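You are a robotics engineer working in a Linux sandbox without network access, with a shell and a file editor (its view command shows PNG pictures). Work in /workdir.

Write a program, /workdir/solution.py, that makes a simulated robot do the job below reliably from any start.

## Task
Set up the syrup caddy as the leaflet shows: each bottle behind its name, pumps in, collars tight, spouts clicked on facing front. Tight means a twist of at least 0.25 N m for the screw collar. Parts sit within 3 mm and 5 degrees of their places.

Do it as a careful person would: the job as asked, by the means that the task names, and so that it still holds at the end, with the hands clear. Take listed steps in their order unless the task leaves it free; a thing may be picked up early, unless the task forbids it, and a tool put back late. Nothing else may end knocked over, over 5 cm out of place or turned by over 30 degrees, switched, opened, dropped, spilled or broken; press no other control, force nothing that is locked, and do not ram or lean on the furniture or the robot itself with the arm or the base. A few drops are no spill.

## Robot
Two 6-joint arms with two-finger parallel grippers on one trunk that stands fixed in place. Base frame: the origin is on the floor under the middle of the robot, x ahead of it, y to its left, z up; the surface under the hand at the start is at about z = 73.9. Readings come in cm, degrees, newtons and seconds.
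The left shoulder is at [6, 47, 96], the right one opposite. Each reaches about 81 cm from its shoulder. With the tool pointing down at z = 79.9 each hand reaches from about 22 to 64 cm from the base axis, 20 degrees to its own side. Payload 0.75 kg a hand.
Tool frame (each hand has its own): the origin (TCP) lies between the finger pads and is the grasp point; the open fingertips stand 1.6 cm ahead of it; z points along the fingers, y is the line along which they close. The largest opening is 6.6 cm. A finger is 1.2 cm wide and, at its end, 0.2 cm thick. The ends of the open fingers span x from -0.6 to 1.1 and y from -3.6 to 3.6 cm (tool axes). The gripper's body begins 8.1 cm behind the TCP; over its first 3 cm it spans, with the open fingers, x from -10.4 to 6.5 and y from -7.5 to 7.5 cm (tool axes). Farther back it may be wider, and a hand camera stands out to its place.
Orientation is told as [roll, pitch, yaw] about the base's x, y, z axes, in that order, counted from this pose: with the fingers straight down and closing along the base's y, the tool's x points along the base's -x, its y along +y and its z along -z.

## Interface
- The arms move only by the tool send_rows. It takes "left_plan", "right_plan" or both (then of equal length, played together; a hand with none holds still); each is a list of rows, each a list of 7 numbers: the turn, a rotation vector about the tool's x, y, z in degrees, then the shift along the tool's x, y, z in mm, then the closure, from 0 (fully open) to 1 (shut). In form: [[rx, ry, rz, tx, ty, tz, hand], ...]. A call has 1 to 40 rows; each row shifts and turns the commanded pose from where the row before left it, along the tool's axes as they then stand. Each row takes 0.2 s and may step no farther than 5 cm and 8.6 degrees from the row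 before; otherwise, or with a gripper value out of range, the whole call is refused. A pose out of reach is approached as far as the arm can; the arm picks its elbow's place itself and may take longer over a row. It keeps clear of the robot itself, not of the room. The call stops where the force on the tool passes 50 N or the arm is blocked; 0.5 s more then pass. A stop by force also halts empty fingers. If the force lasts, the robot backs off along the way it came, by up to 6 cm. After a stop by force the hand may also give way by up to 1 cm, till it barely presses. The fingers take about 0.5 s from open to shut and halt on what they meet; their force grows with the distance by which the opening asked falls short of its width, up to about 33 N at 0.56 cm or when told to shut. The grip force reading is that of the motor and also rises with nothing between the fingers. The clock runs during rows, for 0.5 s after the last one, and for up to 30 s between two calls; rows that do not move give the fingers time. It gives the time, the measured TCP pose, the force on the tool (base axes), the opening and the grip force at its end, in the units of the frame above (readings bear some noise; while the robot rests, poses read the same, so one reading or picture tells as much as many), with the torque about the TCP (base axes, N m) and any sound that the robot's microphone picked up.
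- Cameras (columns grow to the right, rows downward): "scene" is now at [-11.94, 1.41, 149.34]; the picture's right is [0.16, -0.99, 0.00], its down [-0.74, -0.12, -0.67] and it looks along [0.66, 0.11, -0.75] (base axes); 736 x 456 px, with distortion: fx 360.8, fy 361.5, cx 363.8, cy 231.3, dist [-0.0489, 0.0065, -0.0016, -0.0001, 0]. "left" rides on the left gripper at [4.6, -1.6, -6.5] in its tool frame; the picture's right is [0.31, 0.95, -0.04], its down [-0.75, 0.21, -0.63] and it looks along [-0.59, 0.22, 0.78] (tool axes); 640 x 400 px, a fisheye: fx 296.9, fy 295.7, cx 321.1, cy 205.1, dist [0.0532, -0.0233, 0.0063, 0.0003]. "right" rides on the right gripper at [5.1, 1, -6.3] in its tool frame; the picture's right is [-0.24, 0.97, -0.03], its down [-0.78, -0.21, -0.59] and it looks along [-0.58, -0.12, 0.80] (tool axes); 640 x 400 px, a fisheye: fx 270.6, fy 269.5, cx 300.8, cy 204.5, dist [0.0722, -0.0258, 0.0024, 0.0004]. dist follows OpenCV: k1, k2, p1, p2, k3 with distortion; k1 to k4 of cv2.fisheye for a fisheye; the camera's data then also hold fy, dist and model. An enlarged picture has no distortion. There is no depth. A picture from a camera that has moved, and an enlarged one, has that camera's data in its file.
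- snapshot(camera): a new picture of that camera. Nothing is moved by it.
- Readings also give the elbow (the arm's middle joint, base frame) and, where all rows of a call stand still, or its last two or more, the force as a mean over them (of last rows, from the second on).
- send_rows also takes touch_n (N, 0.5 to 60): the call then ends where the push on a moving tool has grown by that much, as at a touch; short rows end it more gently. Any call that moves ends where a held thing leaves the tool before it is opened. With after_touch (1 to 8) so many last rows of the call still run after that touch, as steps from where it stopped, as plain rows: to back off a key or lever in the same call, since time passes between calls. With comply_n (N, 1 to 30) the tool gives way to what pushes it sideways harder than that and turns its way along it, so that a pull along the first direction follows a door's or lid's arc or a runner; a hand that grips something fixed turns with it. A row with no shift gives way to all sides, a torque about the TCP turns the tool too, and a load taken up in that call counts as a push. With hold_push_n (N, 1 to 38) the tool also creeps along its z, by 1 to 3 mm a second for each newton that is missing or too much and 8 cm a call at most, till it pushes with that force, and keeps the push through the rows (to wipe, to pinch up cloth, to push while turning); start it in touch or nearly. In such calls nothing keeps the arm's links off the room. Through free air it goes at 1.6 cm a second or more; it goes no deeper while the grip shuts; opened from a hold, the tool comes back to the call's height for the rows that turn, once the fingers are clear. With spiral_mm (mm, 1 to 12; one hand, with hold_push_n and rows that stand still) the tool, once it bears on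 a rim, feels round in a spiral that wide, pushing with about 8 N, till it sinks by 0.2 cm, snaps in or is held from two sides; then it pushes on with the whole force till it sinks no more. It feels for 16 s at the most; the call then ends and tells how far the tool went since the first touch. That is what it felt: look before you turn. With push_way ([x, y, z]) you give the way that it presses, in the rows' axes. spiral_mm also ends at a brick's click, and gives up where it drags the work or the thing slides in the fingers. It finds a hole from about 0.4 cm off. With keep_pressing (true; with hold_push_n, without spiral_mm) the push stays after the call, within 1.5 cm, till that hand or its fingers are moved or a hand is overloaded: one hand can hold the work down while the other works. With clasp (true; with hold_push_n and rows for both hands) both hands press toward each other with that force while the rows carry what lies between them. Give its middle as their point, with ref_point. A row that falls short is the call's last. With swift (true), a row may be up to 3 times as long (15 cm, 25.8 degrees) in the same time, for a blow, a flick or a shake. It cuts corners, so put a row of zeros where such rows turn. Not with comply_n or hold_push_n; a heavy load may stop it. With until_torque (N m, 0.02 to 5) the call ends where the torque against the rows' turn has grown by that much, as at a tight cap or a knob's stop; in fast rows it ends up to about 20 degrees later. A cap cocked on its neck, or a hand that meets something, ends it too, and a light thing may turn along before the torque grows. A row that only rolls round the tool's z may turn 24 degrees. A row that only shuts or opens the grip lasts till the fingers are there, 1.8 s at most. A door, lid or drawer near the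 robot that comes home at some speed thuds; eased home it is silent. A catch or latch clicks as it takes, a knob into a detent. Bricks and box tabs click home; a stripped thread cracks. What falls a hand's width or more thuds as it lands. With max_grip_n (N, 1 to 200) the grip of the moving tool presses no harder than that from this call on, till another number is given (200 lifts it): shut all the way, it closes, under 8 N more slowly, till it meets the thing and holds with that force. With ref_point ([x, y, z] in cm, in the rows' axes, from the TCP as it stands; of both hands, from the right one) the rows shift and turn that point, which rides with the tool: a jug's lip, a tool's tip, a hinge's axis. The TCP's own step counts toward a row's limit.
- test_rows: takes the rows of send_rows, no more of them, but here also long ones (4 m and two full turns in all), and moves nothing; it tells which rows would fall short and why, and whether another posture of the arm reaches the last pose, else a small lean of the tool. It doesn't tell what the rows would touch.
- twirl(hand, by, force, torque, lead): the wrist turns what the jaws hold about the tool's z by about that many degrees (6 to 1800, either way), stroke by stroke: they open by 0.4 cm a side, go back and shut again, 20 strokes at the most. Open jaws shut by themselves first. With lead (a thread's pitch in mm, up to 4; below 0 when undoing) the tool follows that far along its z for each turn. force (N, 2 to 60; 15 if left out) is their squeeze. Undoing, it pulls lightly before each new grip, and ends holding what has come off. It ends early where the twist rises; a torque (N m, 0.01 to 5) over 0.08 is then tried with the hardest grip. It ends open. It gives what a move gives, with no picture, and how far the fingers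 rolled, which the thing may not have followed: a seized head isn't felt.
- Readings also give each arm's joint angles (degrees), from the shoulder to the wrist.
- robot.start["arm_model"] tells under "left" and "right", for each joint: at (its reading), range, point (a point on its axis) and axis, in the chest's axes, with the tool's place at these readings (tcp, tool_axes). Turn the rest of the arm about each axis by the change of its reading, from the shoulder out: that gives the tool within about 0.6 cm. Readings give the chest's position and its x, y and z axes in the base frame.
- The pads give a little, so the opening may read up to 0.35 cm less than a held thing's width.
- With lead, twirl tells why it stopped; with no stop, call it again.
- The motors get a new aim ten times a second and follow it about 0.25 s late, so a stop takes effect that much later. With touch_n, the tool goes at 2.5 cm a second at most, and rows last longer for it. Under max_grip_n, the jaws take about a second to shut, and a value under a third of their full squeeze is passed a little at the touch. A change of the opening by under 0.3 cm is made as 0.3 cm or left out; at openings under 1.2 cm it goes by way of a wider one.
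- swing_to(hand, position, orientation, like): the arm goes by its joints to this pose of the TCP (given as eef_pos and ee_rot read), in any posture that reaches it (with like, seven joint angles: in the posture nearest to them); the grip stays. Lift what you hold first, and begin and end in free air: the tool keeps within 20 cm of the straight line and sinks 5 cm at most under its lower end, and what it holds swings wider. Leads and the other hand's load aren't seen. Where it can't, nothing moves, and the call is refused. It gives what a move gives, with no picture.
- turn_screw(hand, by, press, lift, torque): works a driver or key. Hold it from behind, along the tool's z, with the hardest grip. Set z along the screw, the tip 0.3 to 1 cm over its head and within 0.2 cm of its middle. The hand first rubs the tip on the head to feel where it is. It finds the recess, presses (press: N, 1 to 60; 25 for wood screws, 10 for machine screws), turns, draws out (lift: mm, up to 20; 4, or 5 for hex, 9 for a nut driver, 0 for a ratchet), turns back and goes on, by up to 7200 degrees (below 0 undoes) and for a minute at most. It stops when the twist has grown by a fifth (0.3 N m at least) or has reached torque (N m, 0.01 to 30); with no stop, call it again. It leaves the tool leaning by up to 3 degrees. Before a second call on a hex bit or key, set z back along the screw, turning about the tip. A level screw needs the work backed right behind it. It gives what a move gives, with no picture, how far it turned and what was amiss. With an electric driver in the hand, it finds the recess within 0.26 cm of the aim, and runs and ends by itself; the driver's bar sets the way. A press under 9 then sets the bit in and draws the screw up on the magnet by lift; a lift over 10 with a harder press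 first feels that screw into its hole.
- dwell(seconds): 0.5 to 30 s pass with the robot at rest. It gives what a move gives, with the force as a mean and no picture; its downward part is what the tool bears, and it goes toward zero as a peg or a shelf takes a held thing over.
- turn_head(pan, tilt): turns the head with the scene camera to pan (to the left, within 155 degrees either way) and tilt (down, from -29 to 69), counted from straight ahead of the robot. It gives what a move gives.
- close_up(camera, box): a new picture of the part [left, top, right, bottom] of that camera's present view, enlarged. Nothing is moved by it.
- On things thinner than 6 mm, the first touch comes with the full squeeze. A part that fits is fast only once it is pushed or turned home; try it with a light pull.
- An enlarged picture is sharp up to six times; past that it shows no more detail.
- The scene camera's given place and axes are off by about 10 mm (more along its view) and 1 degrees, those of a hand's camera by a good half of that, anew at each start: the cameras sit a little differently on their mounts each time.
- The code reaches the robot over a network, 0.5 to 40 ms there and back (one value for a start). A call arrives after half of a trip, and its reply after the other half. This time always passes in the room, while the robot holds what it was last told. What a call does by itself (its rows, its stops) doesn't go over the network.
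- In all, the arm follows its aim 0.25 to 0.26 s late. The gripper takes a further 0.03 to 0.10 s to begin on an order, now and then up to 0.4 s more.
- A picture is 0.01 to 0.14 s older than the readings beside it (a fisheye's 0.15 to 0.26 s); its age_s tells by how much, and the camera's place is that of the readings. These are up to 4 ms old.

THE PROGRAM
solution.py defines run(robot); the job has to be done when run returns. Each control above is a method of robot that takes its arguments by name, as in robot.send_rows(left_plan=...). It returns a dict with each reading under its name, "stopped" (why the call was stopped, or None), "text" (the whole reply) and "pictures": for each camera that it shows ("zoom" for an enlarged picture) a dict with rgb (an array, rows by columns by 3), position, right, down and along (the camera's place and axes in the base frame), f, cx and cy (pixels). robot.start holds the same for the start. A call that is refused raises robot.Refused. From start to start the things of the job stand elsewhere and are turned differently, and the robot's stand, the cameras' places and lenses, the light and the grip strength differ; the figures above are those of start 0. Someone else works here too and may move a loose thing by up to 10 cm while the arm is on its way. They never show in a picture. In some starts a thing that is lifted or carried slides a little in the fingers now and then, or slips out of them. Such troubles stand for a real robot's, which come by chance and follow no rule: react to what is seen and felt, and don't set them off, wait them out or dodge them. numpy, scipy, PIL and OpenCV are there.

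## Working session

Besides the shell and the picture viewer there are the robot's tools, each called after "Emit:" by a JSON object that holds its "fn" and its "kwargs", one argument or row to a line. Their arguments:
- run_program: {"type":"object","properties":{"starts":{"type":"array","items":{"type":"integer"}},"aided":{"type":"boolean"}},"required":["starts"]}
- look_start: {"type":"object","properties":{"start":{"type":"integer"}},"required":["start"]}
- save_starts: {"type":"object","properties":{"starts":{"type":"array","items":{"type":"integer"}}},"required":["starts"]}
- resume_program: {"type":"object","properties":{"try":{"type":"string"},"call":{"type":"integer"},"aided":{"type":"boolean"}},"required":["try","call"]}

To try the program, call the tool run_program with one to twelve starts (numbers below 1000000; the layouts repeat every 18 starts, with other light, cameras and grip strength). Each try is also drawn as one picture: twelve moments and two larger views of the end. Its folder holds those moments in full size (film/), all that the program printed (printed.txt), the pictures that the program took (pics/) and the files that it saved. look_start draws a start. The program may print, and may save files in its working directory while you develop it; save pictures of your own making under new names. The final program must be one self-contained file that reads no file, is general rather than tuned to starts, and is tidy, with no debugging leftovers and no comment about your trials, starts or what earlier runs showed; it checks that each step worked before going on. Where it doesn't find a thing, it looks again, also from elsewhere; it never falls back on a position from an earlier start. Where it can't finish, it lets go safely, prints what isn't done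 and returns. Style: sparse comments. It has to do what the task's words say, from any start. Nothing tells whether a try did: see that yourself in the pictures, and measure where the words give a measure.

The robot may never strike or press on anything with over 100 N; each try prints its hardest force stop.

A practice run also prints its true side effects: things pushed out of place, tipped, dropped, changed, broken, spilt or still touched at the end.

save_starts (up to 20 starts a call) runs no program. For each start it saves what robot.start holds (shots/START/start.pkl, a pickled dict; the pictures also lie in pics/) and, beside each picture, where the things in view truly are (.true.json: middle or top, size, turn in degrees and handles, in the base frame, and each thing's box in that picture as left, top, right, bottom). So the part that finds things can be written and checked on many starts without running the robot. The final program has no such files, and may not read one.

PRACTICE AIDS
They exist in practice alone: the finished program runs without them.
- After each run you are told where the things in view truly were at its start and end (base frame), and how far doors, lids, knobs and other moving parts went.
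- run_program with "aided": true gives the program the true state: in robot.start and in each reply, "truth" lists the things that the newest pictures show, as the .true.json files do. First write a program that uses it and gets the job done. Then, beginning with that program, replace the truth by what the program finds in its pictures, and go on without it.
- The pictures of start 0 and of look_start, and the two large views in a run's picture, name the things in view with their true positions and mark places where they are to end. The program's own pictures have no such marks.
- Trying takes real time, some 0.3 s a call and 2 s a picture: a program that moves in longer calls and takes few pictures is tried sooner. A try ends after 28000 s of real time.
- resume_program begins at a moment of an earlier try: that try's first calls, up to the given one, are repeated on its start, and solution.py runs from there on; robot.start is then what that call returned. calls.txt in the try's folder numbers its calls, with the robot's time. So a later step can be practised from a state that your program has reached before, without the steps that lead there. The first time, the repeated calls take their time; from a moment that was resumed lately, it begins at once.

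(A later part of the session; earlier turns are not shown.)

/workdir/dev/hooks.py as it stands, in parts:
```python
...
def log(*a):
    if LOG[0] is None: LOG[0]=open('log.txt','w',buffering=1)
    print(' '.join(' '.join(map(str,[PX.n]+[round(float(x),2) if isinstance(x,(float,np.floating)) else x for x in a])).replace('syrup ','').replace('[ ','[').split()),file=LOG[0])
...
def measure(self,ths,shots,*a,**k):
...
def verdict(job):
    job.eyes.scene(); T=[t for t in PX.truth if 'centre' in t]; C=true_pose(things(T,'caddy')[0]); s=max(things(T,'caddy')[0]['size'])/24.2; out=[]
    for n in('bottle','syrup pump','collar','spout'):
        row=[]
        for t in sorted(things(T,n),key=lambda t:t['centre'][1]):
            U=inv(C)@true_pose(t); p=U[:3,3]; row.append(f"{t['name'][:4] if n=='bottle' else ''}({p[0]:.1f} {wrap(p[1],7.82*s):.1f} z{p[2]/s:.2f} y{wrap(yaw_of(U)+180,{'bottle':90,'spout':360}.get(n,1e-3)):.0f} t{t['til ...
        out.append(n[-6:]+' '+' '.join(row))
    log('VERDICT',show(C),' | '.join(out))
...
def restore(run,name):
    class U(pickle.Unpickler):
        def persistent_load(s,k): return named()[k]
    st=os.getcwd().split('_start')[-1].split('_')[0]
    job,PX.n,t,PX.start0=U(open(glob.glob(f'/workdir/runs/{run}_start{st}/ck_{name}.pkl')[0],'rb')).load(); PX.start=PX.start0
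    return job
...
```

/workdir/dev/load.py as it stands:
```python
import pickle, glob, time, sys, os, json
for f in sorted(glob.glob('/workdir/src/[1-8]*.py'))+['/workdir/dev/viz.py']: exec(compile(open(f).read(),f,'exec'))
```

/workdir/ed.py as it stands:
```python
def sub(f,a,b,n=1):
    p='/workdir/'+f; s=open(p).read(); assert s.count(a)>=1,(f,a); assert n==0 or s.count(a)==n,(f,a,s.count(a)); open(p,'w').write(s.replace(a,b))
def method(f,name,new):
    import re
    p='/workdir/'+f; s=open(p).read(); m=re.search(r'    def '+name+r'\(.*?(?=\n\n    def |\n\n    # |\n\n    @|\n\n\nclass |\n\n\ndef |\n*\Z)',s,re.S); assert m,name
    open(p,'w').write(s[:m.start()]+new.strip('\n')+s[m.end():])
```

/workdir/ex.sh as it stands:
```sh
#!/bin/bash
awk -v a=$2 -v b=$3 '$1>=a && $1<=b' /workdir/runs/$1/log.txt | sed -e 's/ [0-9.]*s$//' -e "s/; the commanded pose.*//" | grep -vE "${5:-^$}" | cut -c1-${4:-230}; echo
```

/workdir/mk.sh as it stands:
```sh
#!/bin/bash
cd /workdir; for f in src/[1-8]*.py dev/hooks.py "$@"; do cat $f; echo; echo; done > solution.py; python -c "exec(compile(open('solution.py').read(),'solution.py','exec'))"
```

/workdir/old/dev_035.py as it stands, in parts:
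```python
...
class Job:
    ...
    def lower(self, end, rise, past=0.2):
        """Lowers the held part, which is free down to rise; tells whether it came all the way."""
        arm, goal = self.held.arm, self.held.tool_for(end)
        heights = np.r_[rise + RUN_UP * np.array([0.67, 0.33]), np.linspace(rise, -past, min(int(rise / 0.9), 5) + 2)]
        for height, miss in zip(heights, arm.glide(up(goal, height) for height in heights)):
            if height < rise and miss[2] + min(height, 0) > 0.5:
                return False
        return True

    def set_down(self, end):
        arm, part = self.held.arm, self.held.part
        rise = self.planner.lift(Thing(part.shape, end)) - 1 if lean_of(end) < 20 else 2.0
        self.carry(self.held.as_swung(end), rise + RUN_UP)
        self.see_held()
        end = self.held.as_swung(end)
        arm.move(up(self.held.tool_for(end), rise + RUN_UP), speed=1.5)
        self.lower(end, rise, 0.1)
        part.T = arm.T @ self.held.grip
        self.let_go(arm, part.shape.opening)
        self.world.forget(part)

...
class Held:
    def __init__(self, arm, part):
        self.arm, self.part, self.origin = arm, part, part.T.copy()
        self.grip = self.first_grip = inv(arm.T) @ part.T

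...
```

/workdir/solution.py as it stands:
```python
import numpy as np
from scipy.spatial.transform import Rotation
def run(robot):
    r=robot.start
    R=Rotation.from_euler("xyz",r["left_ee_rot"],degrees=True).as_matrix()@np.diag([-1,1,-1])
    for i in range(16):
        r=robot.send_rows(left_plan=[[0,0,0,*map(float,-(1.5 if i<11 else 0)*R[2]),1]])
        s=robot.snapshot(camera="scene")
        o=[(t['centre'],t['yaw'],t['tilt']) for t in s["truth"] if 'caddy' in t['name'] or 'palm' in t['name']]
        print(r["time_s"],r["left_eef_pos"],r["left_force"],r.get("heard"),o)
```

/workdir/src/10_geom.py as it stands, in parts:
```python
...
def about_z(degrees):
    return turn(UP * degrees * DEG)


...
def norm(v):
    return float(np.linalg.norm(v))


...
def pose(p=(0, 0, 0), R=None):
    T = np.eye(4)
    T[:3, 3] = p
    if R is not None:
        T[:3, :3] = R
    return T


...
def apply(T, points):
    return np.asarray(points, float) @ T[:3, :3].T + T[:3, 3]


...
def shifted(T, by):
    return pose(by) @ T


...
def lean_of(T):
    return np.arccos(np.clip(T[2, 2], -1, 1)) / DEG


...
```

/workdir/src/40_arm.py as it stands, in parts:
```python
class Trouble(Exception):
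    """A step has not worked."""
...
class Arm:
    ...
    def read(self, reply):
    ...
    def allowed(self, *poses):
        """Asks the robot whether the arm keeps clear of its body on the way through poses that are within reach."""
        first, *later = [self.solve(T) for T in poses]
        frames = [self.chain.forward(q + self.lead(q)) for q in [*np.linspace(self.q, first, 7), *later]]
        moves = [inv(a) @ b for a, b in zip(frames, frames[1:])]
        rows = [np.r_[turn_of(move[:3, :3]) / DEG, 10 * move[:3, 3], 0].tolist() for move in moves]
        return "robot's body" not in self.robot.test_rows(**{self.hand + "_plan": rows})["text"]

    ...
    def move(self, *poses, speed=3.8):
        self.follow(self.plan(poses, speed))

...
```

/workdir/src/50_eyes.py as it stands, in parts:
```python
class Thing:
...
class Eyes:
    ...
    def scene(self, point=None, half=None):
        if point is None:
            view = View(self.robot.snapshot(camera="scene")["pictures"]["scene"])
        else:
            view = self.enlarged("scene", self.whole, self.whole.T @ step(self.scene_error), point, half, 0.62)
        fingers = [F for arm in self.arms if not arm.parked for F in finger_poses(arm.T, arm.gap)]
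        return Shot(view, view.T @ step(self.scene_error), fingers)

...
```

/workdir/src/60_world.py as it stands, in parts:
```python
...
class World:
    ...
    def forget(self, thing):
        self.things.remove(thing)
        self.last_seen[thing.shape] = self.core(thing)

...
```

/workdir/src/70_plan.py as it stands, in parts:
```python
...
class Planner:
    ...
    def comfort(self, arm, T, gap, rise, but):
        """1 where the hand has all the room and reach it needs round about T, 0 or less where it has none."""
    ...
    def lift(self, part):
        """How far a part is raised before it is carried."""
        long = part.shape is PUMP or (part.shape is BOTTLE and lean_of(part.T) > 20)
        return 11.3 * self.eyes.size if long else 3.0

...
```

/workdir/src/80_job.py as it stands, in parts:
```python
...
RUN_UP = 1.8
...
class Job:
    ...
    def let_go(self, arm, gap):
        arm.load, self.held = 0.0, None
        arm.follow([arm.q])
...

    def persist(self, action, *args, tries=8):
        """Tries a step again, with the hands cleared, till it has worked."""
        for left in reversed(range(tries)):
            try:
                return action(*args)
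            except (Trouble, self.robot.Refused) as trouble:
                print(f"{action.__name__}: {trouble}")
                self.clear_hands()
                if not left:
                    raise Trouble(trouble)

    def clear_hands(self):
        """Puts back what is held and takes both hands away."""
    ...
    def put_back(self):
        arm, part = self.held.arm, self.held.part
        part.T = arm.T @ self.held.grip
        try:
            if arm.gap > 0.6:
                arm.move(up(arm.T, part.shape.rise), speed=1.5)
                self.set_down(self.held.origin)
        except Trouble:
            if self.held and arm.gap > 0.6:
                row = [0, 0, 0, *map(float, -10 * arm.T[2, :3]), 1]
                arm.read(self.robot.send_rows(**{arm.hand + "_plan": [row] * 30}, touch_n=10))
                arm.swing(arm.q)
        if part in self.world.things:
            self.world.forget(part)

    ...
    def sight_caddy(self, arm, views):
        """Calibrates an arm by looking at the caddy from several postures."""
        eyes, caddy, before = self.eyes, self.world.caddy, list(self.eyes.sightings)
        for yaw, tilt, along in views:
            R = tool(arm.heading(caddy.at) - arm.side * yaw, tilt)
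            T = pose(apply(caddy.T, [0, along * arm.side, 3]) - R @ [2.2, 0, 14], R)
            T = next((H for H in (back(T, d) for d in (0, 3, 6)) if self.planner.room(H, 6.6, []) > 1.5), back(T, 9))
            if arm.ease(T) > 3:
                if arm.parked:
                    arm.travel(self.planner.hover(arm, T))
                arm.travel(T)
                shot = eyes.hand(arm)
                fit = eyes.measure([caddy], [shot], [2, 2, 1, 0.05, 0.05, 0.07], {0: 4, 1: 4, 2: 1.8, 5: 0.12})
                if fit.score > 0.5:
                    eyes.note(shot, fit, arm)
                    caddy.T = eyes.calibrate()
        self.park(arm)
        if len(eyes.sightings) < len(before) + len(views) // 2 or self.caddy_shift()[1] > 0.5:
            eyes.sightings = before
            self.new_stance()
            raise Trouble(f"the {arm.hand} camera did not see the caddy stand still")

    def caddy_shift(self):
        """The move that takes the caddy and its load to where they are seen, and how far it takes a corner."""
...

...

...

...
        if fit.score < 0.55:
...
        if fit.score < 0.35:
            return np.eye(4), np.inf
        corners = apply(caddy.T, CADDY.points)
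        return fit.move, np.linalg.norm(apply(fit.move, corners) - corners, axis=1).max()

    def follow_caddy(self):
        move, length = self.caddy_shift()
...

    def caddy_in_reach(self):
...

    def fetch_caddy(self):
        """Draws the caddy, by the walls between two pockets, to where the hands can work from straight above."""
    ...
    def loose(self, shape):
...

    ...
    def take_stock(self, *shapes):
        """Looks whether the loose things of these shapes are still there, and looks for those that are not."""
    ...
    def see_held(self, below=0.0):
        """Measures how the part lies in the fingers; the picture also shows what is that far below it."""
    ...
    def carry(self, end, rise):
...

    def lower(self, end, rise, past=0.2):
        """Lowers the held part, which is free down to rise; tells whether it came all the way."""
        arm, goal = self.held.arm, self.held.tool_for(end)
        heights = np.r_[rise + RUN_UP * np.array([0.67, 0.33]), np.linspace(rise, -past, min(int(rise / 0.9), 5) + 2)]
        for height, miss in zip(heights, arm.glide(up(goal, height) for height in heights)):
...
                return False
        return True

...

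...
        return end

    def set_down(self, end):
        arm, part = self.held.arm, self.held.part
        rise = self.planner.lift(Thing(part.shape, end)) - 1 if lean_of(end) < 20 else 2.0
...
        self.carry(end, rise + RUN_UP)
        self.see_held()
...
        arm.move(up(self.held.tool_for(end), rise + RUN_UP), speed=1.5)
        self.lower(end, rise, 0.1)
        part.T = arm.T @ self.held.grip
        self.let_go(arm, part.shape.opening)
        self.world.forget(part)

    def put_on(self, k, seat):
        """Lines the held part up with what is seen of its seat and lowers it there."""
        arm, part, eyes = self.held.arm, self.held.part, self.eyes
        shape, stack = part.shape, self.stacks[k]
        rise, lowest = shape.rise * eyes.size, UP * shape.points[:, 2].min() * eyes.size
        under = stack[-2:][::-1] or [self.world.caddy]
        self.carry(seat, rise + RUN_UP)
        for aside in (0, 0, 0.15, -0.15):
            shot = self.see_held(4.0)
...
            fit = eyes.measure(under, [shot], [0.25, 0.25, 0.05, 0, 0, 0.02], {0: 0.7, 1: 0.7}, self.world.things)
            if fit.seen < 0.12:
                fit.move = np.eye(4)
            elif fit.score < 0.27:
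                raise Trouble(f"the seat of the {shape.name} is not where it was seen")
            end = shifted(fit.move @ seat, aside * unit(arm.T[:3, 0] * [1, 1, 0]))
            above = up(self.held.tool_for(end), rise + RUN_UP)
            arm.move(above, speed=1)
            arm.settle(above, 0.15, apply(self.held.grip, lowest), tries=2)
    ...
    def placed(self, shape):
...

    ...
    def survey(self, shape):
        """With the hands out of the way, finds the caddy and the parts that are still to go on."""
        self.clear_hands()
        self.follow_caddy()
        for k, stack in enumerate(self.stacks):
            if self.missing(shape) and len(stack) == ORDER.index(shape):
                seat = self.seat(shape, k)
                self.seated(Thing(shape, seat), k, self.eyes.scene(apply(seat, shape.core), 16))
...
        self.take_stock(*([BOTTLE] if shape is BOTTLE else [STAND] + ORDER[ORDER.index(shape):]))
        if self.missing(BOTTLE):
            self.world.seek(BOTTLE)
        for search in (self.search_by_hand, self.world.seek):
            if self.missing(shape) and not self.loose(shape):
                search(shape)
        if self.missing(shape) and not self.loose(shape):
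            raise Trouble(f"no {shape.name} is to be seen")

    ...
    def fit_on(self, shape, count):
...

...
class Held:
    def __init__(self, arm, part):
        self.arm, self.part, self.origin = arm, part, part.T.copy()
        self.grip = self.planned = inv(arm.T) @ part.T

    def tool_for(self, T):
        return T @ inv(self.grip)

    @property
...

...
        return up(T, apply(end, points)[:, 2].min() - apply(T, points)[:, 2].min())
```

```bash
cd /workdir && cat > t.py <<'E'
from ed import *
f='src/80_job.py'
method(f,'caddy_shift','''
    def caddy_shift(self):
        """The move that takes the caddy and its load to where they are seen, and how far it takes a corner."""
        eyes, caddy, things = self.eyes, self.world.caddy, self.world.things
        body = [caddy] + [stack[0] for stack in self.stacks if stack]

        def look(guesses, half, far):
            shot = eyes.scene(apply(guesses[0], 6 * UP), half)
            return eyes.measure(body, [shot], [9, 9, 0, 0, 0, 0.2], {0: far, 1: far, 5: 0.1}, things, guesses=guesses, blur=4)

        def along_pockets(T):
            return look([T @ pose([0, k * POCKET_PITCH * eyes.size, 0]) for k in (0, -1, 1, -2, 2)], 24, 1.5)

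        fit = along_pockets(caddy.T)
        if fit.score < 0.55:
            rough = look([caddy.T @ pose(R=about_z(yaw)) for yaw in range(-60, 61, 12)], 36, 18)
            fit = max(fit, along_pockets(rough.T), key=lambda f: f.worth)
        if fit.score < 0.35:
            return np.eye(4), np.inf
        corners = apply(caddy.T, CADDY.points)
        return fit.move, np.linalg.norm(apply(fit.move, corners) - corners, axis=1).max()
''')
sub(f,'''            if height < rise and miss[2] + min(height, 0) > 0.5:''','''            if height < rise and (miss[2] + min(height, 0) > 0.5 or norm(miss[:2]) > 0.7):''')
method(f,'set_down','''
    def can_land(self, end, but=()):
        """Whether the hand has room and reach to bring the held part there, as that now lies in the fingers."""
        arm, part, T = self.held.arm, self.held.part, self.held.tool_for(end)
        return self.held.swing < 15 or (self.planner.comfort(arm, T, part.shape.opening, 4, [part, *but]) > 0.2 and arm.allowed(T))

    def landing(self, end):
        """A part that has swung in the fingers is turned so that the hand has room, or else set down as it hangs."""
        ends = [pose(end[:3, 3], about_z(yaw) @ end[:3, :3]) for yaw in ((0, 90, -90, 180) if lean_of(end) < 20 else (0,))]
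        end = next(filter(self.can_land, ends), self.held.as_hung(end))
        self.held.planned = self.held.grip
        return end

    def set_down(self, end):
        arm, part = self.held.arm, self.held.part
        rise = self.planner.lift(Thing(part.shape, end)) - 1 if lean_of(end) < 20 else 2.0
        end = self.landing(end)
        self.carry(end, rise + RUN_UP)
        self.see_held()
        end = self.landing(end)
        arm.move(up(self.held.tool_for(end), rise + RUN_UP), speed=1.5)
        self.lower(end, rise, 0.1)
        part.T = arm.T @ self.held.grip
        self.let_go(arm, part.shape.opening)
        self.world.forget(part)
''')
sub(f,'''            shot = self.see_held(4.0)
''','''            shot = self.see_held(4.0)
            if not self.can_land(seat, stack):
                raise Trouble(f"the {shape.name} has swung too far in the fingers")
''')
sub(f,'self.grip = self.first_grip =','self.grip = self.planned =')
method(f,'as_swung','''
    @property
    def swing(self):
        return lean_of(inv(self.planned) @ self.grip)

    def as_hung(self, end):
        """The part's pose on the level of end, with the tool turned as was planned."""
        T, points = end @ inv(self.planned) @ self.grip, self.part.shape.points
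        return up(T, apply(end, points)[:, 2].min() - apply(T, points)[:, 2].min())
''')
sub(f,'''        self.clear_hands()
        self.follow_caddy()
        for k, stack''','''        self.clear_hands()
        self.follow_caddy()
        for k, stack''')
sub(f,'''        self.take_stock(*([BOTTLE] if shape is BOTTLE''','''        if not self.placed(BOTTLE) and not self.caddy_in_reach():
            self.fetch_caddy()
        self.take_stock(*([BOTTLE] if shape is BOTTLE''')
E
python t.py; grep -n "first_grip\|as_swung" src/* dev/*.py; sed -n 1,130p dev/hooks.py | cut -c1-220 | grep -n "traced\|def " | head -70; cat src/60_world.py | sed -n 1,130p
```

```text
5:def log(*a):
10:    def bind(s,r): s.r=r; s.start=r.start; s.Refused=r.Refused; s.truth=r.start.get('truth',[])
11:    def __getattr__(s,name):
13:        def call(**k):
24:def true_pose(t):
31:def show(T): return f'{T[:3,3]} yaw {yaw_of(T):.1f} lean {lean_of(T):.1f}'
32:def vs(thing,T=None):
39:def shot_init(s,*a,**k): _shot(s,*a,**k); s.n=PX.n
43:def measure(self,ths,shots,*a,**k):
53:def traced(cls,name,quiet=False,after=None,before=None):
56:    def g(self,*a,**k):
65:def keep_thing(w,t,shot): KEEP.append((shot.n,[(type(t.shape).__name__,shot.back@t.T@scaled(w.eyes.size),1)])); return shot.n
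66:traced(World,'scan',True,lambda s,r,shape,n,rests,wide,c:[shape.name,len(r),'of',n,'rests',len(rests),'pic',wide.n])
67:traced(World,'confirm',True,lambda s,r,t,shot:[t.shape.name,r,vs(t),keep_thing(s,t,shot)])
68:traced(World,'refresh',True,lambda s,r,ts:[len(ts),'lost',[(t.shape.name,t.at) for t in ts if t not in s.things]])
70:def locate(self,part,shot,spread,reach,screens,*a,**k):
80:traced(World,'syrup_colour',after=lambda s,r,b:[r]); traced(World,'name_colours',after=lambda s,r:r)
81:traced(Planner,'choose',after=lambda s,r,arms,part,*a:[r[0]]+([r[1].hand,'slant',slant_of(r[2]),'pick',slant_of(part.T@r[2]),'place',slant_of(r[3]@r[2]),'burden',r[1].burden(part.T@r[2],part.shape.weight),r[1].burden(r[3
82:traced(Planner,'route',after=lambda s,r,*a:[len(r),[T[:3,3].round().astype(int).tolist() for T in r[::4]]])
83:traced(Planner,'rake',after=lambda s,r,*a:[r[0].hand,r[1][:3,3],r[1][:3,2],r[1][:3,1],r[2],s.room(r[1],0,[a[1]])])
84:traced(Planner,'drag',after=lambda s,r:[show(T) for T in (r[len(r)//2],r[-1])])
85:traced(Eyes,'calibrate',after=lambda s,r:[s.size,s.table,show(r)])
86:traced(Arm,'jaws',after=lambda s,r,g:[g,s.gap])
87:traced(Arm,'press',after=lambda s,r,q,n,p:[n,s.force,s.moment,s.T[:3,3]])
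88:traced(Arm,'settle',after=lambda s,r,g,*a:[(s.T-g)[:3,3]])
89:traced(Job,'lower',after=lambda s,r,end,*a:[r,(s.held.arm.T@s.held.grip-end)[:3,3],s.held.arm.force])
90:traced(Job,'wring',after=lambda s,r,k:[r,s.thread_left(k),'caddy',[t['yaw']+90 for t in PX.truth if 'caddy' in t['name']]])
91:traced(Arm,'roll',after=lambda s,r,d:[d,r,s.q[5]/DEG,-s.moment@s.told[:3,2],s.force[2],s.T[2,3]])
92:traced(Job,'add_part',before=lambda s,sh,n:[sh.name,n,'t',PX.time])
93:for n_ in('fetch_caddy','sight_caddy','take','put_on','set_down','tighten','face_front','search_by_hand'): traced(Job,n_,before=lambda s,*a:[x for x in a if isinstance(x,int)])
95:def glide(s,poses,**k):
102:def print(*a,**k):
105:def verdict(job):
113:def named():
116:def dumps(x):
120:        def persistent_id(s,o): return ids.get(id(o))
122:def loads(b):
126:        def persistent_load(s,k): return N[k]
128:def checkpoint(job,name):
@functools.lru_cache(maxsize=None)
def hand_points(gap):
    """Points that fill the gripper, in the tool's frame, and the room that each of them should have."""
    layers = [(1.6, -0.1, 0.9, 0, 0.25), (0.8, -0.4, 1.0, 0.1, 0.6), (0, -0.7, 1.2, 0.15, 0.9),
              (-1.1, -1.1, 1.4, 0.25, 1.4), (-2.3, -2.1, 1.8, 0.4, 3.3), (-4, -2.1, 1.9, 0.5, 3.5), (-6, -2.8, 1.9, 0.7, 3.5)]
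    finger = np.vstack([lattice([x0, gap / 2 + y0, z], [x1, gap / 2 + y1, z], 1.2) for z, x0, x1, y0, y1 in layers])
    points = np.vstack([finger, finger * [1, -1, 1], lattice([-2.5, -7.5, -11], [2, 7.5, -8.1], 2.3),
                        lattice([4, -3, -9], [6.7, 3, -5.2], 2), lattice([-10.8, -2.6, -12], [-4.5, 2.6, -8.1], 2.2),
                        hoops((4.5, -14), (4.5, -18), (5, -23))])
    return points, np.clip(0.3 + 0.18 * (1.6 - points[:, 2]), 0.3, 1.8)


class World:
    """Knows where the things on the table are, and finds them in the scene camera's pictures."""

    def __init__(self, eyes):
        self.eyes, self.things, self.last_seen = eyes, [], {}
        self.caddy = self.stand = None

    def core(self, thing):
        return apply(thing.T, thing.shape.core * self.eyes.size)

    def bulk(self, thing):
        return apply(thing.T, thing.shape.points * self.eyes.size)

    def forget(self, thing):
        self.things.remove(thing)
        self.last_seen[thing.shape] = self.core(thing)

    def toned(self, shot, colour, tone):
        """Where a colour, judged against the table's, is black (DARK), white (LIGHT), table or wood (TINT), or no table."""
        pixels = shot.view.smooth[::6, ::6].reshape(-1, 3)
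        table = np.median(pixels[np.argsort(pixels[:, 0] - pixels[:, 2])[:len(pixels) // 4]], 0)
        red, green, blue = np.moveaxis((colour + 5) / (table + 5), -1, 0)
        warmth = np.log(red / blue)
        if tone == DARK:
            return (red < 0.9) & (blue < 0.6) & (red - blue < 0.3)
        if tone == LIGHT:
            return (red > 1.25) & (green > 0.9) & (warmth > 0.15) & (warmth < 0.85)
        if tone == TINT:
            return (warmth < 0.2) | (warmth > 0.85)
        return (warmth > 0.18) | (green > 1.3 * blue)

    def distances(self, points, but=()):
        """How far each point lies from the nearest thing or the table."""
        size = self.eyes.size
        least = points[:, 2] - self.eyes.table
        for thing in self.things:
            local = apply(inv(thing.T), points) / size
            near = np.abs(local).max(1) < np.abs(thing.shape.points).max() + 4
            if thing not in but and near.any():
                found = [solid.distance(local[near]) * size for solid in thing.shape.solids]
                least[near] = np.min(found + [least[near]], 0)
        return least

    def is_free(self, T, shape, but=()):
        """Whether no other part is known where the core of this one would be."""
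        return self.distances(self.core(Thing(shape, T))[None], [self.caddy, self.stand, *but])[0] > 0.3

    def free_table(self, without):
        """A function that tells how far points lie inside the bare table, with some things thought away."""
        shot, table = self.eyes.scene(), self.eyes.table
        cells = lattice([20, -50, table], [70, 50, table], 0.5)
        bare = ~self.toned(shot, shot.colour(cells), ANY)
        for thing in without:
            local = inv(thing.T @ scaled(self.eyes.size))
            bare |= hidden(thing.shape.solids, apply(local, shot.T[:3, 3]), apply(local, cells), 0.8)
        bare = cv2.medianBlur(bare.reshape(101, 201).astype(np.uint8), 3)
        depth = 0.5 * (cv2.distanceTransform(bare, cv2.DIST_L2, 5) - cv2.distanceTransform(1 - bare, cv2.DIST_L2, 5))
        return lambda points: depth[tuple(np.rint(np.clip((points[:, :2] - [20, -50]) * 2, 0, [100, 200])).astype(int).T)]

    def floor(self, shape, at):
        """The height of what a thing would rest on at this place."""
        size = self.eyes.size
        if self.stand and np.abs(apply(inv(self.stand.T), at)[:2] / [10, 11]).max() < size:
            return self.stand.at[2] + TRAY_FLOOR * size
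        return self.eyes.table + (0.4 if shape is BOTTLE else 0)

    def laid(self, shape, R, shot, uv):
        """The pose of a thing that rests with these axes and whose core shows at uv."""
        size = self.eyes.size
        core = R @ shape.core * size
        if shape is PUMP and R[2, 2] > 0.9:
            level = self.stand.at[2] + RACK_TOP * size + core[2]
        else:
            height = core[2] - (shape.points @ R[2]).min() * size
            level = self.floor(shape, shot.on_level(uv, self.eyes.table + height)) + height
        return pose(shot.on_level(uv, level) - core, R)

    def propped(self, shape, T, shot, but=()):
        """The pose T, drawn toward the camera till the thing lies clear of the others."""
        thing = Thing(shape, T)
        shifts = np.outer(np.arange(0, 18, 0.6), unit(shot.T[:3, 3] - self.core(thing)))
        gaps = self.distances((self.bulk(thing) + shifts[:, None]).reshape(-1, 3), but).reshape(len(shifts), -1).min(1)
        return shifted(T, shifts[np.argmax(gaps > -0.5)])

    def patches(self, shot, shape, but):
        """The middles of patches of the shape's tone that no known thing accounts for."""
        view, size, eye = shot.view, self.eyes.size, shot.T[:3, 3]
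        mask = cv2.medianBlur(self.toned(shot, view.smooth, shape.tone).astype(np.uint8), 5) * view.usable
        depth = cv2.distanceTransform(mask, cv2.DIST_L2, 5)
        per_cm = view.f[0] / apply(shot.back, shot.on_level(np.array([view.w, view.h]) / 2, self.eyes.table))[2]
        found = []
        while depth.max() > per_cm * {ANY: 2, DARK: 0.45, LIGHT: 0.3}[shape.tone]:
            v, u = np.unravel_index(depth.argmax(), depth.shape)
            radius, at = depth[v, u] / per_cm, shot.on_level(np.array([u, v]), self.eyes.table + 1.3)
            cv2.circle(depth, (int(u), int(v)), int(per_cm * max(1.3 * radius, shape.reach)), 0, -1)
            backs = [(t, inv(t.T @ scaled(size))) for t in self.things if t not in but]
            known = any(hidden(t.shape.solids, apply(B, eye), apply(B, [at]), 0.1)[0] for t, B in backs)
            if not known and 19 < at[0] < 88 and abs(at[1]) < 62 and (shape.tone == ANY or radius < 3):
                found.append(np.array([u, v], float))
        return found

    def identify(self, shape, rests, shot, uv, blur):
        """The best fit of the shape, in one of the ways to rest, to what shows at uv."""
        high, lean = (0.4, 0.12) if isinstance(shape, Part) else (4, 0.02)
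        spread, fits = [shape.reach, shape.reach, high, lean, lean, 0.15], []
        for rest in rests:
            guesses = [self.laid(shape, R, shot, uv) for R in rest]
            if isinstance(shape, Part) and norm((guesses[0][:3, 3] - self.caddy.at)[:2]) < 14:
                guesses = [self.propped(shape, T, shot, [t for t in self.things if t is not self.caddy]) for T in guesses]
            fits.append(self.eyes.measure([Thing(shape, guesses[0])], [shot], spread,
                                          {0: 1.2 * shape.reach, 1: 1.2 * shape.reach, 5: 0.11},
                                          self.things, guesses=guesses, blur=blur, keep=2))
        return max(fits, key=lambda fit: fit.worth)

    def scan(self, shape, count, rests, wide, closer):
        """Takes in up to count new things of a shape that a picture shows; closer gives a picture of a point."""
        fits = [self.identify(shape, rests, wide, uv, 2 + 0.3 * shape.reach) for uv in self.patches(wide, shape, [self.stand])]
        found = []
```

```bash
cd /workdir && cat > dev/main6.py <<'E'
def main(robot):
    now=robot.start
    job=restore('035','bottle1')
    for a in job.arms: a.read(now)
    arm=job.left; arm.closure=1.0; arm.load=BOTTLE.weight; arm.parked=False; arm.swing(arm.q)
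    job.right.swing(job.right.q)
    job.world.caddy.T=pose([31.58,-12,73.68],about_z(-2.2))
    part=min(job.loose(BOTTLE),key=lambda b:abs(b.at[1]-19.2))
    job.held=h=Held(arm,part)
    end=pose([31.58,-12,74.61],about_z(-92.2))
    h.grip=h.planned=inv(arm.T)@shifted(end,np.array([-0.1,-0.52,2.26]))
    arm.move(up(h.tool_for(end),6),speed=1)
    job.see_held(4.0); log('swing',h.swing,job.can_land(end))
    job.clear_hands()
    for n in (1,2,3): job.fit_on(BOTTLE,n)
    job.clear_hands(); verdict(job)
E
./mk.sh dev/main6.py
```

```text
(no output)
```

Emit:
{"fn": "resume_program", "kwargs": {
  "try": "035_start233",
  "call": 224,
  "aided": true
}}

```text
start 233: the program ran to its end; ended at 706 s after 230 calls; force stops 0; side effects: none; picture: runs/040_start233/film.png
truly, at the start (base frame, cm): syrup caddy middle [55.7, -6.6, 76.2], turned -70.0 degrees; rose syrup bottle middle [53.9, 26.5, 80.2], turned -119.0 degrees; syrup pump middle [63.8, -26.0, 81.6], turned -13.0 degrees; palm sugar syrup bottle middle [51.2, 19.9, 80.2], turned 91.0 degrees; syrup pump middle [63.6, -31.8, 81.6], turned 144.0 degrees; melon syrup bottle middle [52.6, 13.7, 80.2], turned 6.0 degrees; syrup pump middle [63.3, -37.7, 81.6], turned 28.0 degrees; screw collar middle [58.8, -25.5, 75.4], turned -27.0 degrees; pump spout middle [51.6, -25.5, 75.8], turned 118.0 degrees; screw collar middle [56.4, -31.4, 75.4], turned 41.0 degrees; pump spout middle [52.2, -31.8, 75.8], turned 158.0 degrees; screw collar middle [56.6, -36.3, 75.4], turned -128.0 degrees; pump spout middle [50.8, -38.3, 75.8], turned 72.0 degrees; pump stand middle [57.1, -31.6, 79.2], turned -92.0 degrees; bottle board middle [53.5, 20.0, 74.4], turned -84.0 degrees
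truly, at the end (base frame, cm): syrup caddy middle [30.1, -7.4, 76.2], turned -90.0 degrees; rose syrup bottle middle [30.2, 0.1, 80.4], turned -179.0 degrees; syrup pump middle [63.8, -26.0, 81.6], turned -13.0 degrees; palm sugar syrup bottle middle [30.1, -7.5, 80.4], turned 89.0 degrees; syrup pump middle [63.6, -31.8, 81.6], turned 144.0 degrees; melon syrup bottle middle [30.0, -14.9, 80.4], turned 0.0 degrees; syrup pump middle [63.3, -37.7, 81.6], turned 28.0 degrees; screw collar middle [58.8, -25.5, 75.4], turned -27.0 degrees; pump spout middle [51.6, -25.5, 75.8], turned 118.0 degrees; screw collar middle [56.4, -31.4, 75.4], turned 41.0 degrees; pump spout middle [52.2, -31.8, 75.8], turned 158.0 degrees; screw collar middle [56.6, -36.3, 75.4], turned -128.0 degrees; pump spout middle [50.8, -38.3, 75.8], turned 72.0 degrees; napkin middle [50.4, 50.0, 75.7], its own corners [[50.6, 48.2, 73.8], [54.9, 41.0, 74.8], [52.6, 39.3, 73.8], [39.5, 58.2, 73.8]], 31% lying open
```

```bash
cd /workdir && ./ex.sh 040_start233 0 999 170 'snapshot|close_up|syrup_colour|glide|settle|jaws|seated|confirm|scan|calibrate|sight_caddy|refresh|see_near|route' | head -60
```

```text
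145 see see_held bottle 1 [145] sc 0.22 seen 0.81 x [0.59 0.03 0.1 ] [1.4 -5.4 0. ] [31.22 -12.61 79.98] yaw -93.2 lean 5.5 | true [31.6 -14.8 81.9] yaw -3 tilt 46
145 see see_held bottle 1 [145] sc 0.56 seen 0.82 x [-0.02 -0.01 0.05] [1. 1.5 -0.3] [31.15 -19.4 83.59] yaw -93.3 lean 46.6 | true [31.6 -14.8 81.9] yaw -3 tilt 46
145 swing 46.63 False
146 SET_DOWN
149 see see_held bottle 1 [149] sc 0.59 seen 0.82 x [0. 0. -0.] [-0.2 0.1 0.2] [51.29 19.5 78.06] yaw 0.2 lean 0.7 | true [50.9 20.2 78.2] yaw 90 tilt 1
156 lower True [0.07 -0.09 0.06] [2. -1.9 2.6]
162 ADD_PART bottle 1 t 381.5
163 see look caddy 1 [163] sc 0.78 seen 0.86 x [-0.51 -0.59 0. ] [0. 0. -1.5] [30.49 -27.71 73.68] yaw -3.7 lean 0.0 | true [30.7 -27.3 73.7] yaw -3 tilt 0
166 FETCH_CADDY
167 see new_stance caddy 1 [167] sc 0.79 seen 1.00 x [0.02 -0.02 -0.05] [-0.1 -0. -0.1] [30.51 -27.74 73.63] yaw -3.8 lean 0.1 | true [30.7 -27.3 73.7] yaw -3 tilt 0
171 SIGHT_CADDY
186 see look caddy 1 [186] sc 0.79 seen 1.00 x [0.01 0.01 0. ] [0. 0. 0.1] [30.49 -27.78 73.86] yaw -3.7 lean 0.0 | true [30.7 -27.3 73.7] yaw -3 tilt 0
187 drag [29.85 -22.22 73.86] yaw -2.8 lean 0.0 [31. -8. 73.86] yaw 0.0 lean 0.0
191 see fetch_caddy caddy 1 [191] sc 0.71 seen 0.48 x [-0.14 0.04 0.08] [0.2 -0.1 0.2] [30.34 -27.74 73.94] yaw -3.6 lean 0.2 | true [30.7 -27.3 73.7] yaw -3 tilt 0
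217 see new_stance caddy 1 [217] sc 0.76 seen 1.00 x [-1.17 -0. 0.07] [0. -0.1 -0.2] [29.99 -7.86 73.93] yaw -0.9 lean 0.1 | true [30.1 -7.4 73.7] yaw 0 tilt 0
224 choose 0.99 left slant 25.0 pick 24.72 place 25.0 burden 8.85 10.26 [30.02 -7.87 74.79] yaw -0.9 lean 0.0
224 TAKE
235 see see_held bottle 1 [235] sc 0.59 seen 0.86 x [-0.05 0.08 -0.04] [0.1 0.1 -0.1] [51.35 19.09 77.34] yaw -0.7 lean 0.4 | true [51. 19.9 77.4] yaw 90 tilt 0
235 PUT_ON 1
237 see see_held bottle 1 [237] sc 0.57 seen 0.85 x [0. -0. -0.] [-0. -0.1 -0.6] [29.95 -7.92 80.59] yaw -0.2 lean 0.3 | true [30. -7.5 80.5] yaw 90 tilt 0
237 see put_on caddy 1 [237] sc 0.73 seen 0.41 x [-0. 0.05 0.04] [0. 0. -0.] [30.02 -7.82 73.9 ] yaw -0.9 lean 0.0 | true [30.1 -7.4 73.7] yaw 0 tilt 0
248 lower True [0.01 -0.1 -0.05] [-0.3 2.2 -1.9]
252 ADD_PART bottle 2 t 533.6
256 see look caddy 2 [256] sc 0.70 seen 0.92 x [0.01 -0.03 0. ] [0. 0. 0.] [30.04 -7.9 73.86] yaw -0.9 lean 0.0 | true [30.1 -7.4 73.7] yaw 0 tilt 0
260 choose -inf
263 choose 0.7 left slant 35.0 pick 33.62 place 35.0 burden 9.47 10.46 [43. -4. 73.86] yaw 0.0 lean 0.0
263 TAKE
274 see see_held bottle 1 [274] sc 0.53 seen 0.86 x [-0.03 -0.06 -0.04] [0.1 -0.3 -0.2] [52.85 12.72 77.6 ] yaw 5.8 lean 0.4 | true [52.7 13.5 77.7] yaw 6 tilt 0
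274 see see_held bottle 1 [274] sc 0.53 seen 0.86 x [-0.03 -0.06 -0.04] [0. -0.3 -0.1] [52.85 12.72 77.6 ] yaw 5.8 lean 0.4 | true [52.7 13.5 77.7] yaw 6 tilt 0
274 SET_DOWN
276 see see_held bottle 1 [276] sc 0.52 seen 0.86 x [-0. -0. 0.] [-0.3 0.1 -0. ] [43.08 -4.04 77.79] yaw 0.2 lean 0.3 | true [43.1 -3.5 77.8] yaw 0 tilt 0
276 see see_held bottle 1 [276] sc 0.52 seen 0.86 x [-0. -0. 0.] [-0.3 0.1 -0. ] [43.08 -4.04 77.79] yaw 0.2 lean 0.4 | true [43.1 -3.5 77.8] yaw 0 tilt 0
283 lower True [0.04 0.05 0.07] [-1.7 1.2 -1.6]
290 see look caddy 2 [290] sc 0.70 seen 0.92 x [0.01 -0.03 0. ] [0. 0. 0.] [30.04 -7.9 73.86] yaw -0.9 lean 0.0 | true [30.1 -7.4 73.7] yaw 0 tilt 0
304 choose 0.69 right slant 25.0 pick 24.71 place 25.0 burden 9.76 6.15 [29.91 -15.44 74.79] yaw 89.1 lean 0.0
304 TAKE
315 see see_held bottle 1 [315] sc 0.54 seen 0.89 x [-0.02 0.06 -0.01] [0.4 0.1 -0.6] [43.11 -4.06 76.47] yaw 89.9 lean 0.8 | true [43.2 -3.4 76.6] yaw 0 tilt 1
315 see see_held bottle 1 [315] sc 0.54 seen 0.89 x [-0.02 0.06 -0.01] [0.4 0.2 -0.6] [43.11 -4.07 76.47] yaw 89.8 lean 0.9 | true [43.2 -3.4 76.6] yaw 0 tilt 1
315 PUT_ON 0
317 see see_held bottle 1 [317] sc 0.60 seen 0.89 x [0. -0. -0.01] [-0.1 -0. -0.1] [29.96 -15.39 80.69] yaw 89.3 lean 0.2 | true [30.3 -14.9 80.7] yaw 0 tilt 1
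317 see put_on caddy 1 [317] sc 0.37 seen 0.46 x [-0.04 -0.08 -0.01] [0. 0. -0.] [29.98 -7.95 73.85] yaw -0.9 lean 0.0 | true [30.1 -7.4 73.7] yaw 0 tilt 0
326 lower True [-0.02 0.1 -0.11] [0.6 -0.2 -1.9]
330 ADD_PART bottle 3 t 646.6
334 see look caddy 3 [334] sc 0.68 seen 0.87 x [0.02 -0.01 0. ] [0. 0. 0.2] [30.05 -7.88 73.86] yaw -0.7 lean 0.0 | true [30.1 -7.4 73.7] yaw 0 tilt 0
339 choose 0.99 left slant 25.0 pick 24.04 place 25.0 burden 8.79 8.81 [30.14 -0.3 74.79] yaw -0.9 lean 0.0
339 TAKE
350 see see_held bottle 1 [350] sc 0.60 seen 0.88 x [-0.05 0.01 -0.01] [0.2 -0. 0.6] [54.3 25.77 77.45] yaw 59.1 lean 0.5 | true [53.9 26.5 77.5] yaw -120 tilt 0
350 PUT_ON 2
352 see see_held bottle 1 [352] sc 0.59 seen 0.88 x [0. -0. -0.01] [0.3 -0. 0.2] [29.83 -0.46 80.82] yaw -1.4 lean 0.4 | true [29.9 0. 80.8] yaw 180 tilt 1
352 see put_on caddy 1 [352] sc 0.50 seen 0.54 x [-0.06 0.08 0. ] [0. 0. -0.1] [29.97 -7.79 73.86] yaw -1.0 lean 0.0 | true [30.1 -7.4 73.7] yaw 0 tilt 0
363 lower True [0.04 -0.06 -0.04] [1.3 -1.1 -2.5]
371 VERDICT [30.1 -7.4 73.7] yaw 0.0 lean 0.0 bottle melo(-0.1 0.1 z1.03 y0 t0) palm(0.0 -0.1 z1.03 y-1 t0) rose(0.1 -0.1 z1.03 y1 t0) | p pump (33.2 0.1 z11.23 y-0 t0) (
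371 END real 316.0 cpu 44.16
```

```bash
cd /workdir && grep -h "see caddy_shift" runs/035_start2{21,28,30,31,32,34,35,37,38}/log.txt | awk '{print $5, $8}' | sort | awk '{if(!($1 in m)||$2<m[$1])m[$1]=$2; if($2>M[$1])M[$1]=$2} END{for(k in m)print k,m[k],M[k]}'; cat rolls.sh; ./rolls.sh 035 | cut -c1-220 | head -50; ./ex.sh 035_start234 690 712 170 'snapshot|close_up'
```

```text
1 0.76 0.81
2 0.73 0.80
3 0.69 0.78
4 0.54 0.78
#!/bin/bash
for d in /workdir/runs/$1_start${2:-*}; do echo -n "== ${d##*/}"; awk '/TIGHTEN/{printf "\nT%s:",$3} $2=="roll"{ if($4=="False") printf " STOP"; else if($3>=10) printf " %d",$6*100; else printf " (%d@%d)",$6*100,$7} $2=="wring"{printf " W[%s %s %s]",$3,$4,$6} /PRINT/{printf " PRINT"}' $d/log.txt; echo; done
== 035_start221 PRINT PRINT PRINT PRINT PRINT PRINT
T2: 3 2 -2 6 1 2 1 4 6 4 1 4 3 1 -1 1 W[False 0.45 [0.0]] 2 4 3 5 0 4 4 2 2 3 6 3 6 13 STOP (36@16) (28@19) (40@18) (38@20) (43@19) W[True 0.13 [0.0]]
T1: 1 2 3 4 4 6 3 9 2 2 -1 3 1 2 0 3 W[False 0.51 [0.0]] 7 0 4 1 5 4 5 7 4 4 5 5 8 STOP (19@17) (15@16) (22@17) (20@22) (24@19) (22@20) (26@21) (25@19) (28@21) (35@22) (35@22) W[True 0.14 [0.0]]
T0: 5 2 2 3 3 5 6 6 1 -1 3 4 1 2 0 4 W[False 0.55 [0.0]] 1 6 6 1 0 1 2 6 0 1 3 3 2 -1 STOP (28@16) (24@17) (22@17) (16@17) (23@16) (24@17) (28@18) (35@18) (39@20) W[True 0.19 [0.0]]
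== 035_start228 PRINT PRINT PRINT PRINT PRINT PRINT
T2: 5 2 6 8 3 0 2 4 5 -1 3 6 -1 2 7 3 W[False 0.4 [0.0]] 6 4 1 3 4 1 2 0 10 STOP (39@17) (44@19) W[True 0.2 [0.0]]
T1: 3 5 4 1 3 -3 0 2 2 4 3 5 1 3 0 3 W[False 0.41 [0.0]] 5 4 3 2 5 6 1 -1 8 STOP (31@17) (37@19) (37@20) (44@19) W[True 0.25 [-1.0]]
T0: 3 0 3 3 2 1 2 1 -1 5 3 -3 0 2 6 4 W[False 0.45 [-1.0]] 0 3 0 7 3 -1 0 6 15 STOP (34@16) (35@17) (44@18) W[True 0.2 [-1.0]]
== 035_start230
T2: -1 2 2 4 -1 6 5 5 2 4 3 4 5 5 8 5 W[False 0.25 [0.0]] 7 6 1 2 5 3 4 7 STOP (28@12) (31@14) (26@15) (28@15) (30@16) (33@16) (33@18) (33@17) (25@18) (24@18) (3@15) (17@16) STOP (27@18) (36@17) (38@16) (42@17) W[True 0.
T1: -2 3 7 4 2 0 -2 2 7 0 2 1 4 0 4 5 W[False 0.34 [0.0]] 7 4 6 2 1 2 1 2 STOP (22@15) (26@15) (28@16) (31@16) (38@18) (38@19) (33@18) (34@18) (42@19) W[True 0.16 [0.0]]
T0: -1 1 0 0 -2 4 2 9 1 1 -3 6 2 1 2 11 W[False 0.43 [0.0]] 5 3 3 1 -1 1 3 12 STOP (4@15) (13@15) (12@17) (17@18) (28@18) (30@18) (35@20) (43@19) W[True 0.23 [0.0]]
== 035_start231
T2: 5 2 3 2 2 3 1 8 3 7 3 1 4 -2 8 8 W[False 0.48 [-1.0]] 6 1 1 3 2 2 STOP (35@16) (37@19) (42@20) W[True 0.24 [-1.0]]
T1: 4 -3 2 4 0 9 2 6 2 4 -1 8 1 4 0 1 W[False 0.39 [-1.0]] 7 7 4 2 2 -2 STOP (15@18) (30@18) (26@19) (38@19) (36@23) (46@20) W[True 0.21 [-1.0]]
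T0: 2 2 3 5 2 1 7 6 2 2 2 5 3 6 7 5 W[False 0.28 [-1.0]] 5 2 0 4 6 19 STOP (36@16) (53@18) W[True 0.14 [-1.0]]
== 035_start232
T2: 6 2 4 5 3 2 1 4 1 5 4 3 6 2 4 7 W[False 0.48 [-1.0]] 4 7 7 2 7 4 5 4 9 4 STOP (7@18) (16@17) (19@18) (27@20) (18@20) (37@20) (34@22) (45@22) W[True 0.15 [-1.0]]
T1: 6 6 5 7 3 -3 4 2 4 5 4 3 8 7 5 4 W[False 0.43 [-1.0]] 4 6 1 9 7 9 6 2 2 10 STOP (35@17) (34@18) (46@17) W[True 0.15 [-1.0]]
T0: 4 3 2 4 2 5 7 6 6 9 2 8 3 3 6 11 W[False 0.37 [-1.0]] 4 8 6 8 10 3 7 2 2 STOP (5@17) (1@16) (6@20) (7@19) (9@19) (18@19) (18@19) (30@20) (35@18) (41@20) W[True 0.12 [-1.0]]
== 035_start233 PRINT PRINT PRINT PRINT PRINT PRINT PRINT PRINT
== 035_start234
T2: 3 3 2 5 5 1 4 6 2 8 3 3 4 5 6 4 W[False 0.43 [0.0]] 5 4 7 2 3 7 3 15 STOP (28@19) (38@17) (46@19) W[True 0.22 [0.0]]
T1: 3 3 1 0 6 1 5 8 6 1 7 6 3 5 6 2 W[False 0.42 [0.0]] 5 6 4 3 3 5 5 7 STOP (7@16) (5@16) (5@17) (2@18) (4@16) (10@17) (16@18) (17@19) (22@20) (22@19) (27@18) (28@18) STOP (36@15) (43@17) W[True 0.5 [0.0]] PRINT
T1: STOP (31@14) (37@15) (43@17) W[True 0.22 [0.0]]
T0: 4 3 4 3 3 7 8 4 5 6 0 6 0 7 7 3 W[False 0.42 [0.0]] 0 3 3 6 3 6 0 11 STOP (17@13) (20@15) (37@16) (37@16) (41@18) W[True 0.16 [0.0]]
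== 035_start235
T2: 5 2 4 3 7 6 -1 2 4 5 5 7 4 6 4 2 W[False 0.49 [0.0]] 2 5 8 6 7 1 3 6 9 7 STOP (24@17) (28@16) (40@18) (32@20) (40@18) W[True 0.14 [0.0]]
T1: 3 4 3 1 5 4 3 6 2 11 8 4 6 8 4 4 W[False 0.5 [0.0]] 3 4 2 4 1 3 1 5 10 6 STOP (14@16) (24@15) (11@17) (23@17) (28@21) (30@20) (34@20) (41@20) W[True 0.22 [0.0]]
T0: 3 2 3 7 3 6 6 7 4 -1 2 2 5 2 3 4 W[False 0.51 [0.0]] 2 10 5 7 7 2 5 3 3 18 STOP (32@16) (44@15) W[True 0.23 [0.0]]
== 035_start237 PRINT
T2: 4 4 6 2 3 8 10 4 5 7 6 6 6 3 7 7 W[False 0.33 [-1.0]] 5 8 8 6 7 1 5 STOP (28@16) (22@20) (36@18) (42@19) W[True 0.14 [-1.0]]
T1: 1 6 8 3 3 2 4 5 8 2 4 9 4 6 2 6 W[False 0.4 [-1.0]] 9 8 1 3 7 7 11 STOP (7@16) (4@16) (10@17) (14@19) (13@20) (22@19) (21@20) (22@23) (24@23) (31@25) (25@29) (36@26) W[True 0.2 [-1.0]]
T0: 4 7 3 3 8 7 11 8 2 2 6 5 7 0 4 6 W[False 0.44 [-1.0]] 6 4 9 4 4 3 STOP (10@14) (6@15) (5@17) (7@18) (5@19) (10@18) (17@18) (28@21) (25@20) (41@20) W[True 0.24 [-1.0]]
== 035_start238
T2: 2 1 6 2 0 1 4 3 5 6 4 4 6 4 5 6 W[False 0.28 [0.0]] 5 2 5 6 STOP (25@18) (27@16) (34@18) (28@21) (34@21) (35@20) (39@21) W[True 0.18 [0.0]]
T1: -2 3 5 3 6 3 8 4 4 0 4 2 -1 1 2 4 W[False 0.3 [0.0]] -3 1 2 5 STOP (19@15) (17@18) (27@16) (34@19) (42@18) W[True 0.21 [0.0]]
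T0: 0 3 0 4 1 0 0 9 5 4 3 5 5 5 1 8 W[False 0.31 [0.0]] 2 3 7 4 STOP (22@17) (36@15) (40@16) (47@17) W[True 0.24 [0.0]]
690 jaws 5.5 5.53
692 see see_collar collar 1 [692] sc 0.40 seen 0.73 x [0.06 -0.09 0.08] [0.6 -0.4 0. ] [30.72 -8.04 86.47] yaw -179.9 lean 0.7 | true [30.7 -8. 86. ] yaw -167 tilt 0
692 wring True 0.5 caddy [0.0]
699 glide [[13 10 8] [-5 -4 -4] [-2 -2 10]]
699 settle [-0.02 -0.02 0.1 ]
700 jaws 0 3.62
701 send_rows {'stopped': 'stopped in row 31 (right hand): the held thing left the tool
702 PRINT tighten: the right arm was stopped: stopped in row 31 (right hand): the held thing left the tool
704 jaws 1.6 1.59
708 TIGHTEN 1
709 see caddy_shift caddy 4 [709] sc 0.64 seen 0.68 x [0.39 0.92 0. ] [0. 0. 0.2] [31.19 -6.87 73.88] yaw 0.3 lean 0.0 | true [31.2 -7. 73.9] yaw 0 tilt 0
```

```bash
cd /workdir && grep -h "see see_collar" runs/035_start*/log.txt | awk '{print $8}' | sort | tr '\n' ' '; echo; grep "see see_collar" runs/035_start234/log.txt | cut -c1-170; python dev/ov.py 035_start234 3 0.6 $(grep "see see_collar" runs/035_start234/log.txt | awk '{print $1}' | sed -n '3,5p') $(grep "see see_collar" runs/035_start234/log.txt | awk '{print $1"r"}' | sed -n '3,5p'); grep -n -i "collar" -A3 src/35_shapes.py | head -50
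```

```text
0.40 0.47 0.47 0.48 0.49 0.49 0.49 0.51 0.52 0.52 0.52 0.52 0.53 0.53 0.54 0.54 0.54 0.54 0.55 0.55 0.55 0.55 0.56 0.57 0.57 0.58 0.58 0.58 0.58 0.58 0.58 0.59 0.59 0.59 0.59 0.59 0.59 0.59 0.60 0.60 0.60 0.60 0.60 0.61 0.61 0.62 0.62 0.62 0.63 0.63 0.64 0.64 0.64 0.65 0.67 
486 see see_collar collar 1 [486] sc 0.54 seen 0.76 x [-0.17 -0.01 -0.47] [0.5 0. 0. ] [30.66 0.42 86.4 ] yaw -179.9 lean 0.5 | true [30.7 0.3 86.3] yaw -128 tilt 0 0.1s
529 see see_collar collar 1 [529] sc 0.53 seen 0.68 x [0.1 0.05 -0.21] [0. 0.2 0. ] [30.76 0.47 86.19] yaw -179.9 lean 0.6 | true [30.7 0.4 86. ] yaw -34 tilt 0 0.1s
618 see see_collar collar 1 [618] sc 0.51 seen 0.71 x [-0.12 -0.07 -0.45] [-0.1 0. 0. ] [30.66 -7.96 86.39] yaw -179.9 lean 0.1 | true [30.7 -8. 86.3] yaw 103 tilt 0 0.2s
692 see see_collar collar 1 [692] sc 0.40 seen 0.73 x [0.06 -0.09 0.08] [0.6 -0.4 0. ] [30.72 -8.04 86.47] yaw -179.9 lean 0.7 | true [30.7 -8. 86. ] yaw -167 tilt 0 0.1s
731 see see_collar collar 1 [731] sc 0.47 seen 0.59 x [0.08 0.2 -0.28] [-0.2 0.3 0. ] [31.18 -6.92 86.19] yaw -179.7 lean 0.4 | true [31.1 -7. 86. ] yaw -169 tilt 0 0.1s
819 see see_collar collar 1 [819] sc 0.54 seen 0.73 x [-0.15 -0.05 -0.44] [0.3 -0.1 0. ] [31.16 -15.22 86.39] yaw -179.7 lean 0.4 | true [31.1 -15.4 86.3] yaw -52 tilt 0 
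867 see see_collar collar 1 [867] sc 0.48 seen 0.73 x [-0.01 -0.07 -0.27] [0.2 0.3 0. ] [31.14 -15.29 86.12] yaw -179.7 lean 0.6 | true [31.1 -15.4 86. ] yaw 41 tilt 0 0.
135:class Collar(Part):
136:    name, tone, core, reach = "collar", DARK, UP * 0.95, 1.6
137-    width, opening, slant, most_slant, seat, rise = 3.36, 5.0, 12, 35, 11.17, 4.1
138-    upright, fallen, tumbled = [np.eye(3)], [resting(180, yaws=[0]), resting(90)], any_way(180)
139-    solids = [Drum(1.71, 0, 1.69)]
--
169:FINGER, CADDY, STAND, BOTTLE, PUMP, COLLAR, SPOUT = Finger(), Caddy(), Stand(), Bottle(), Pump(), Collar(), Spout()
```

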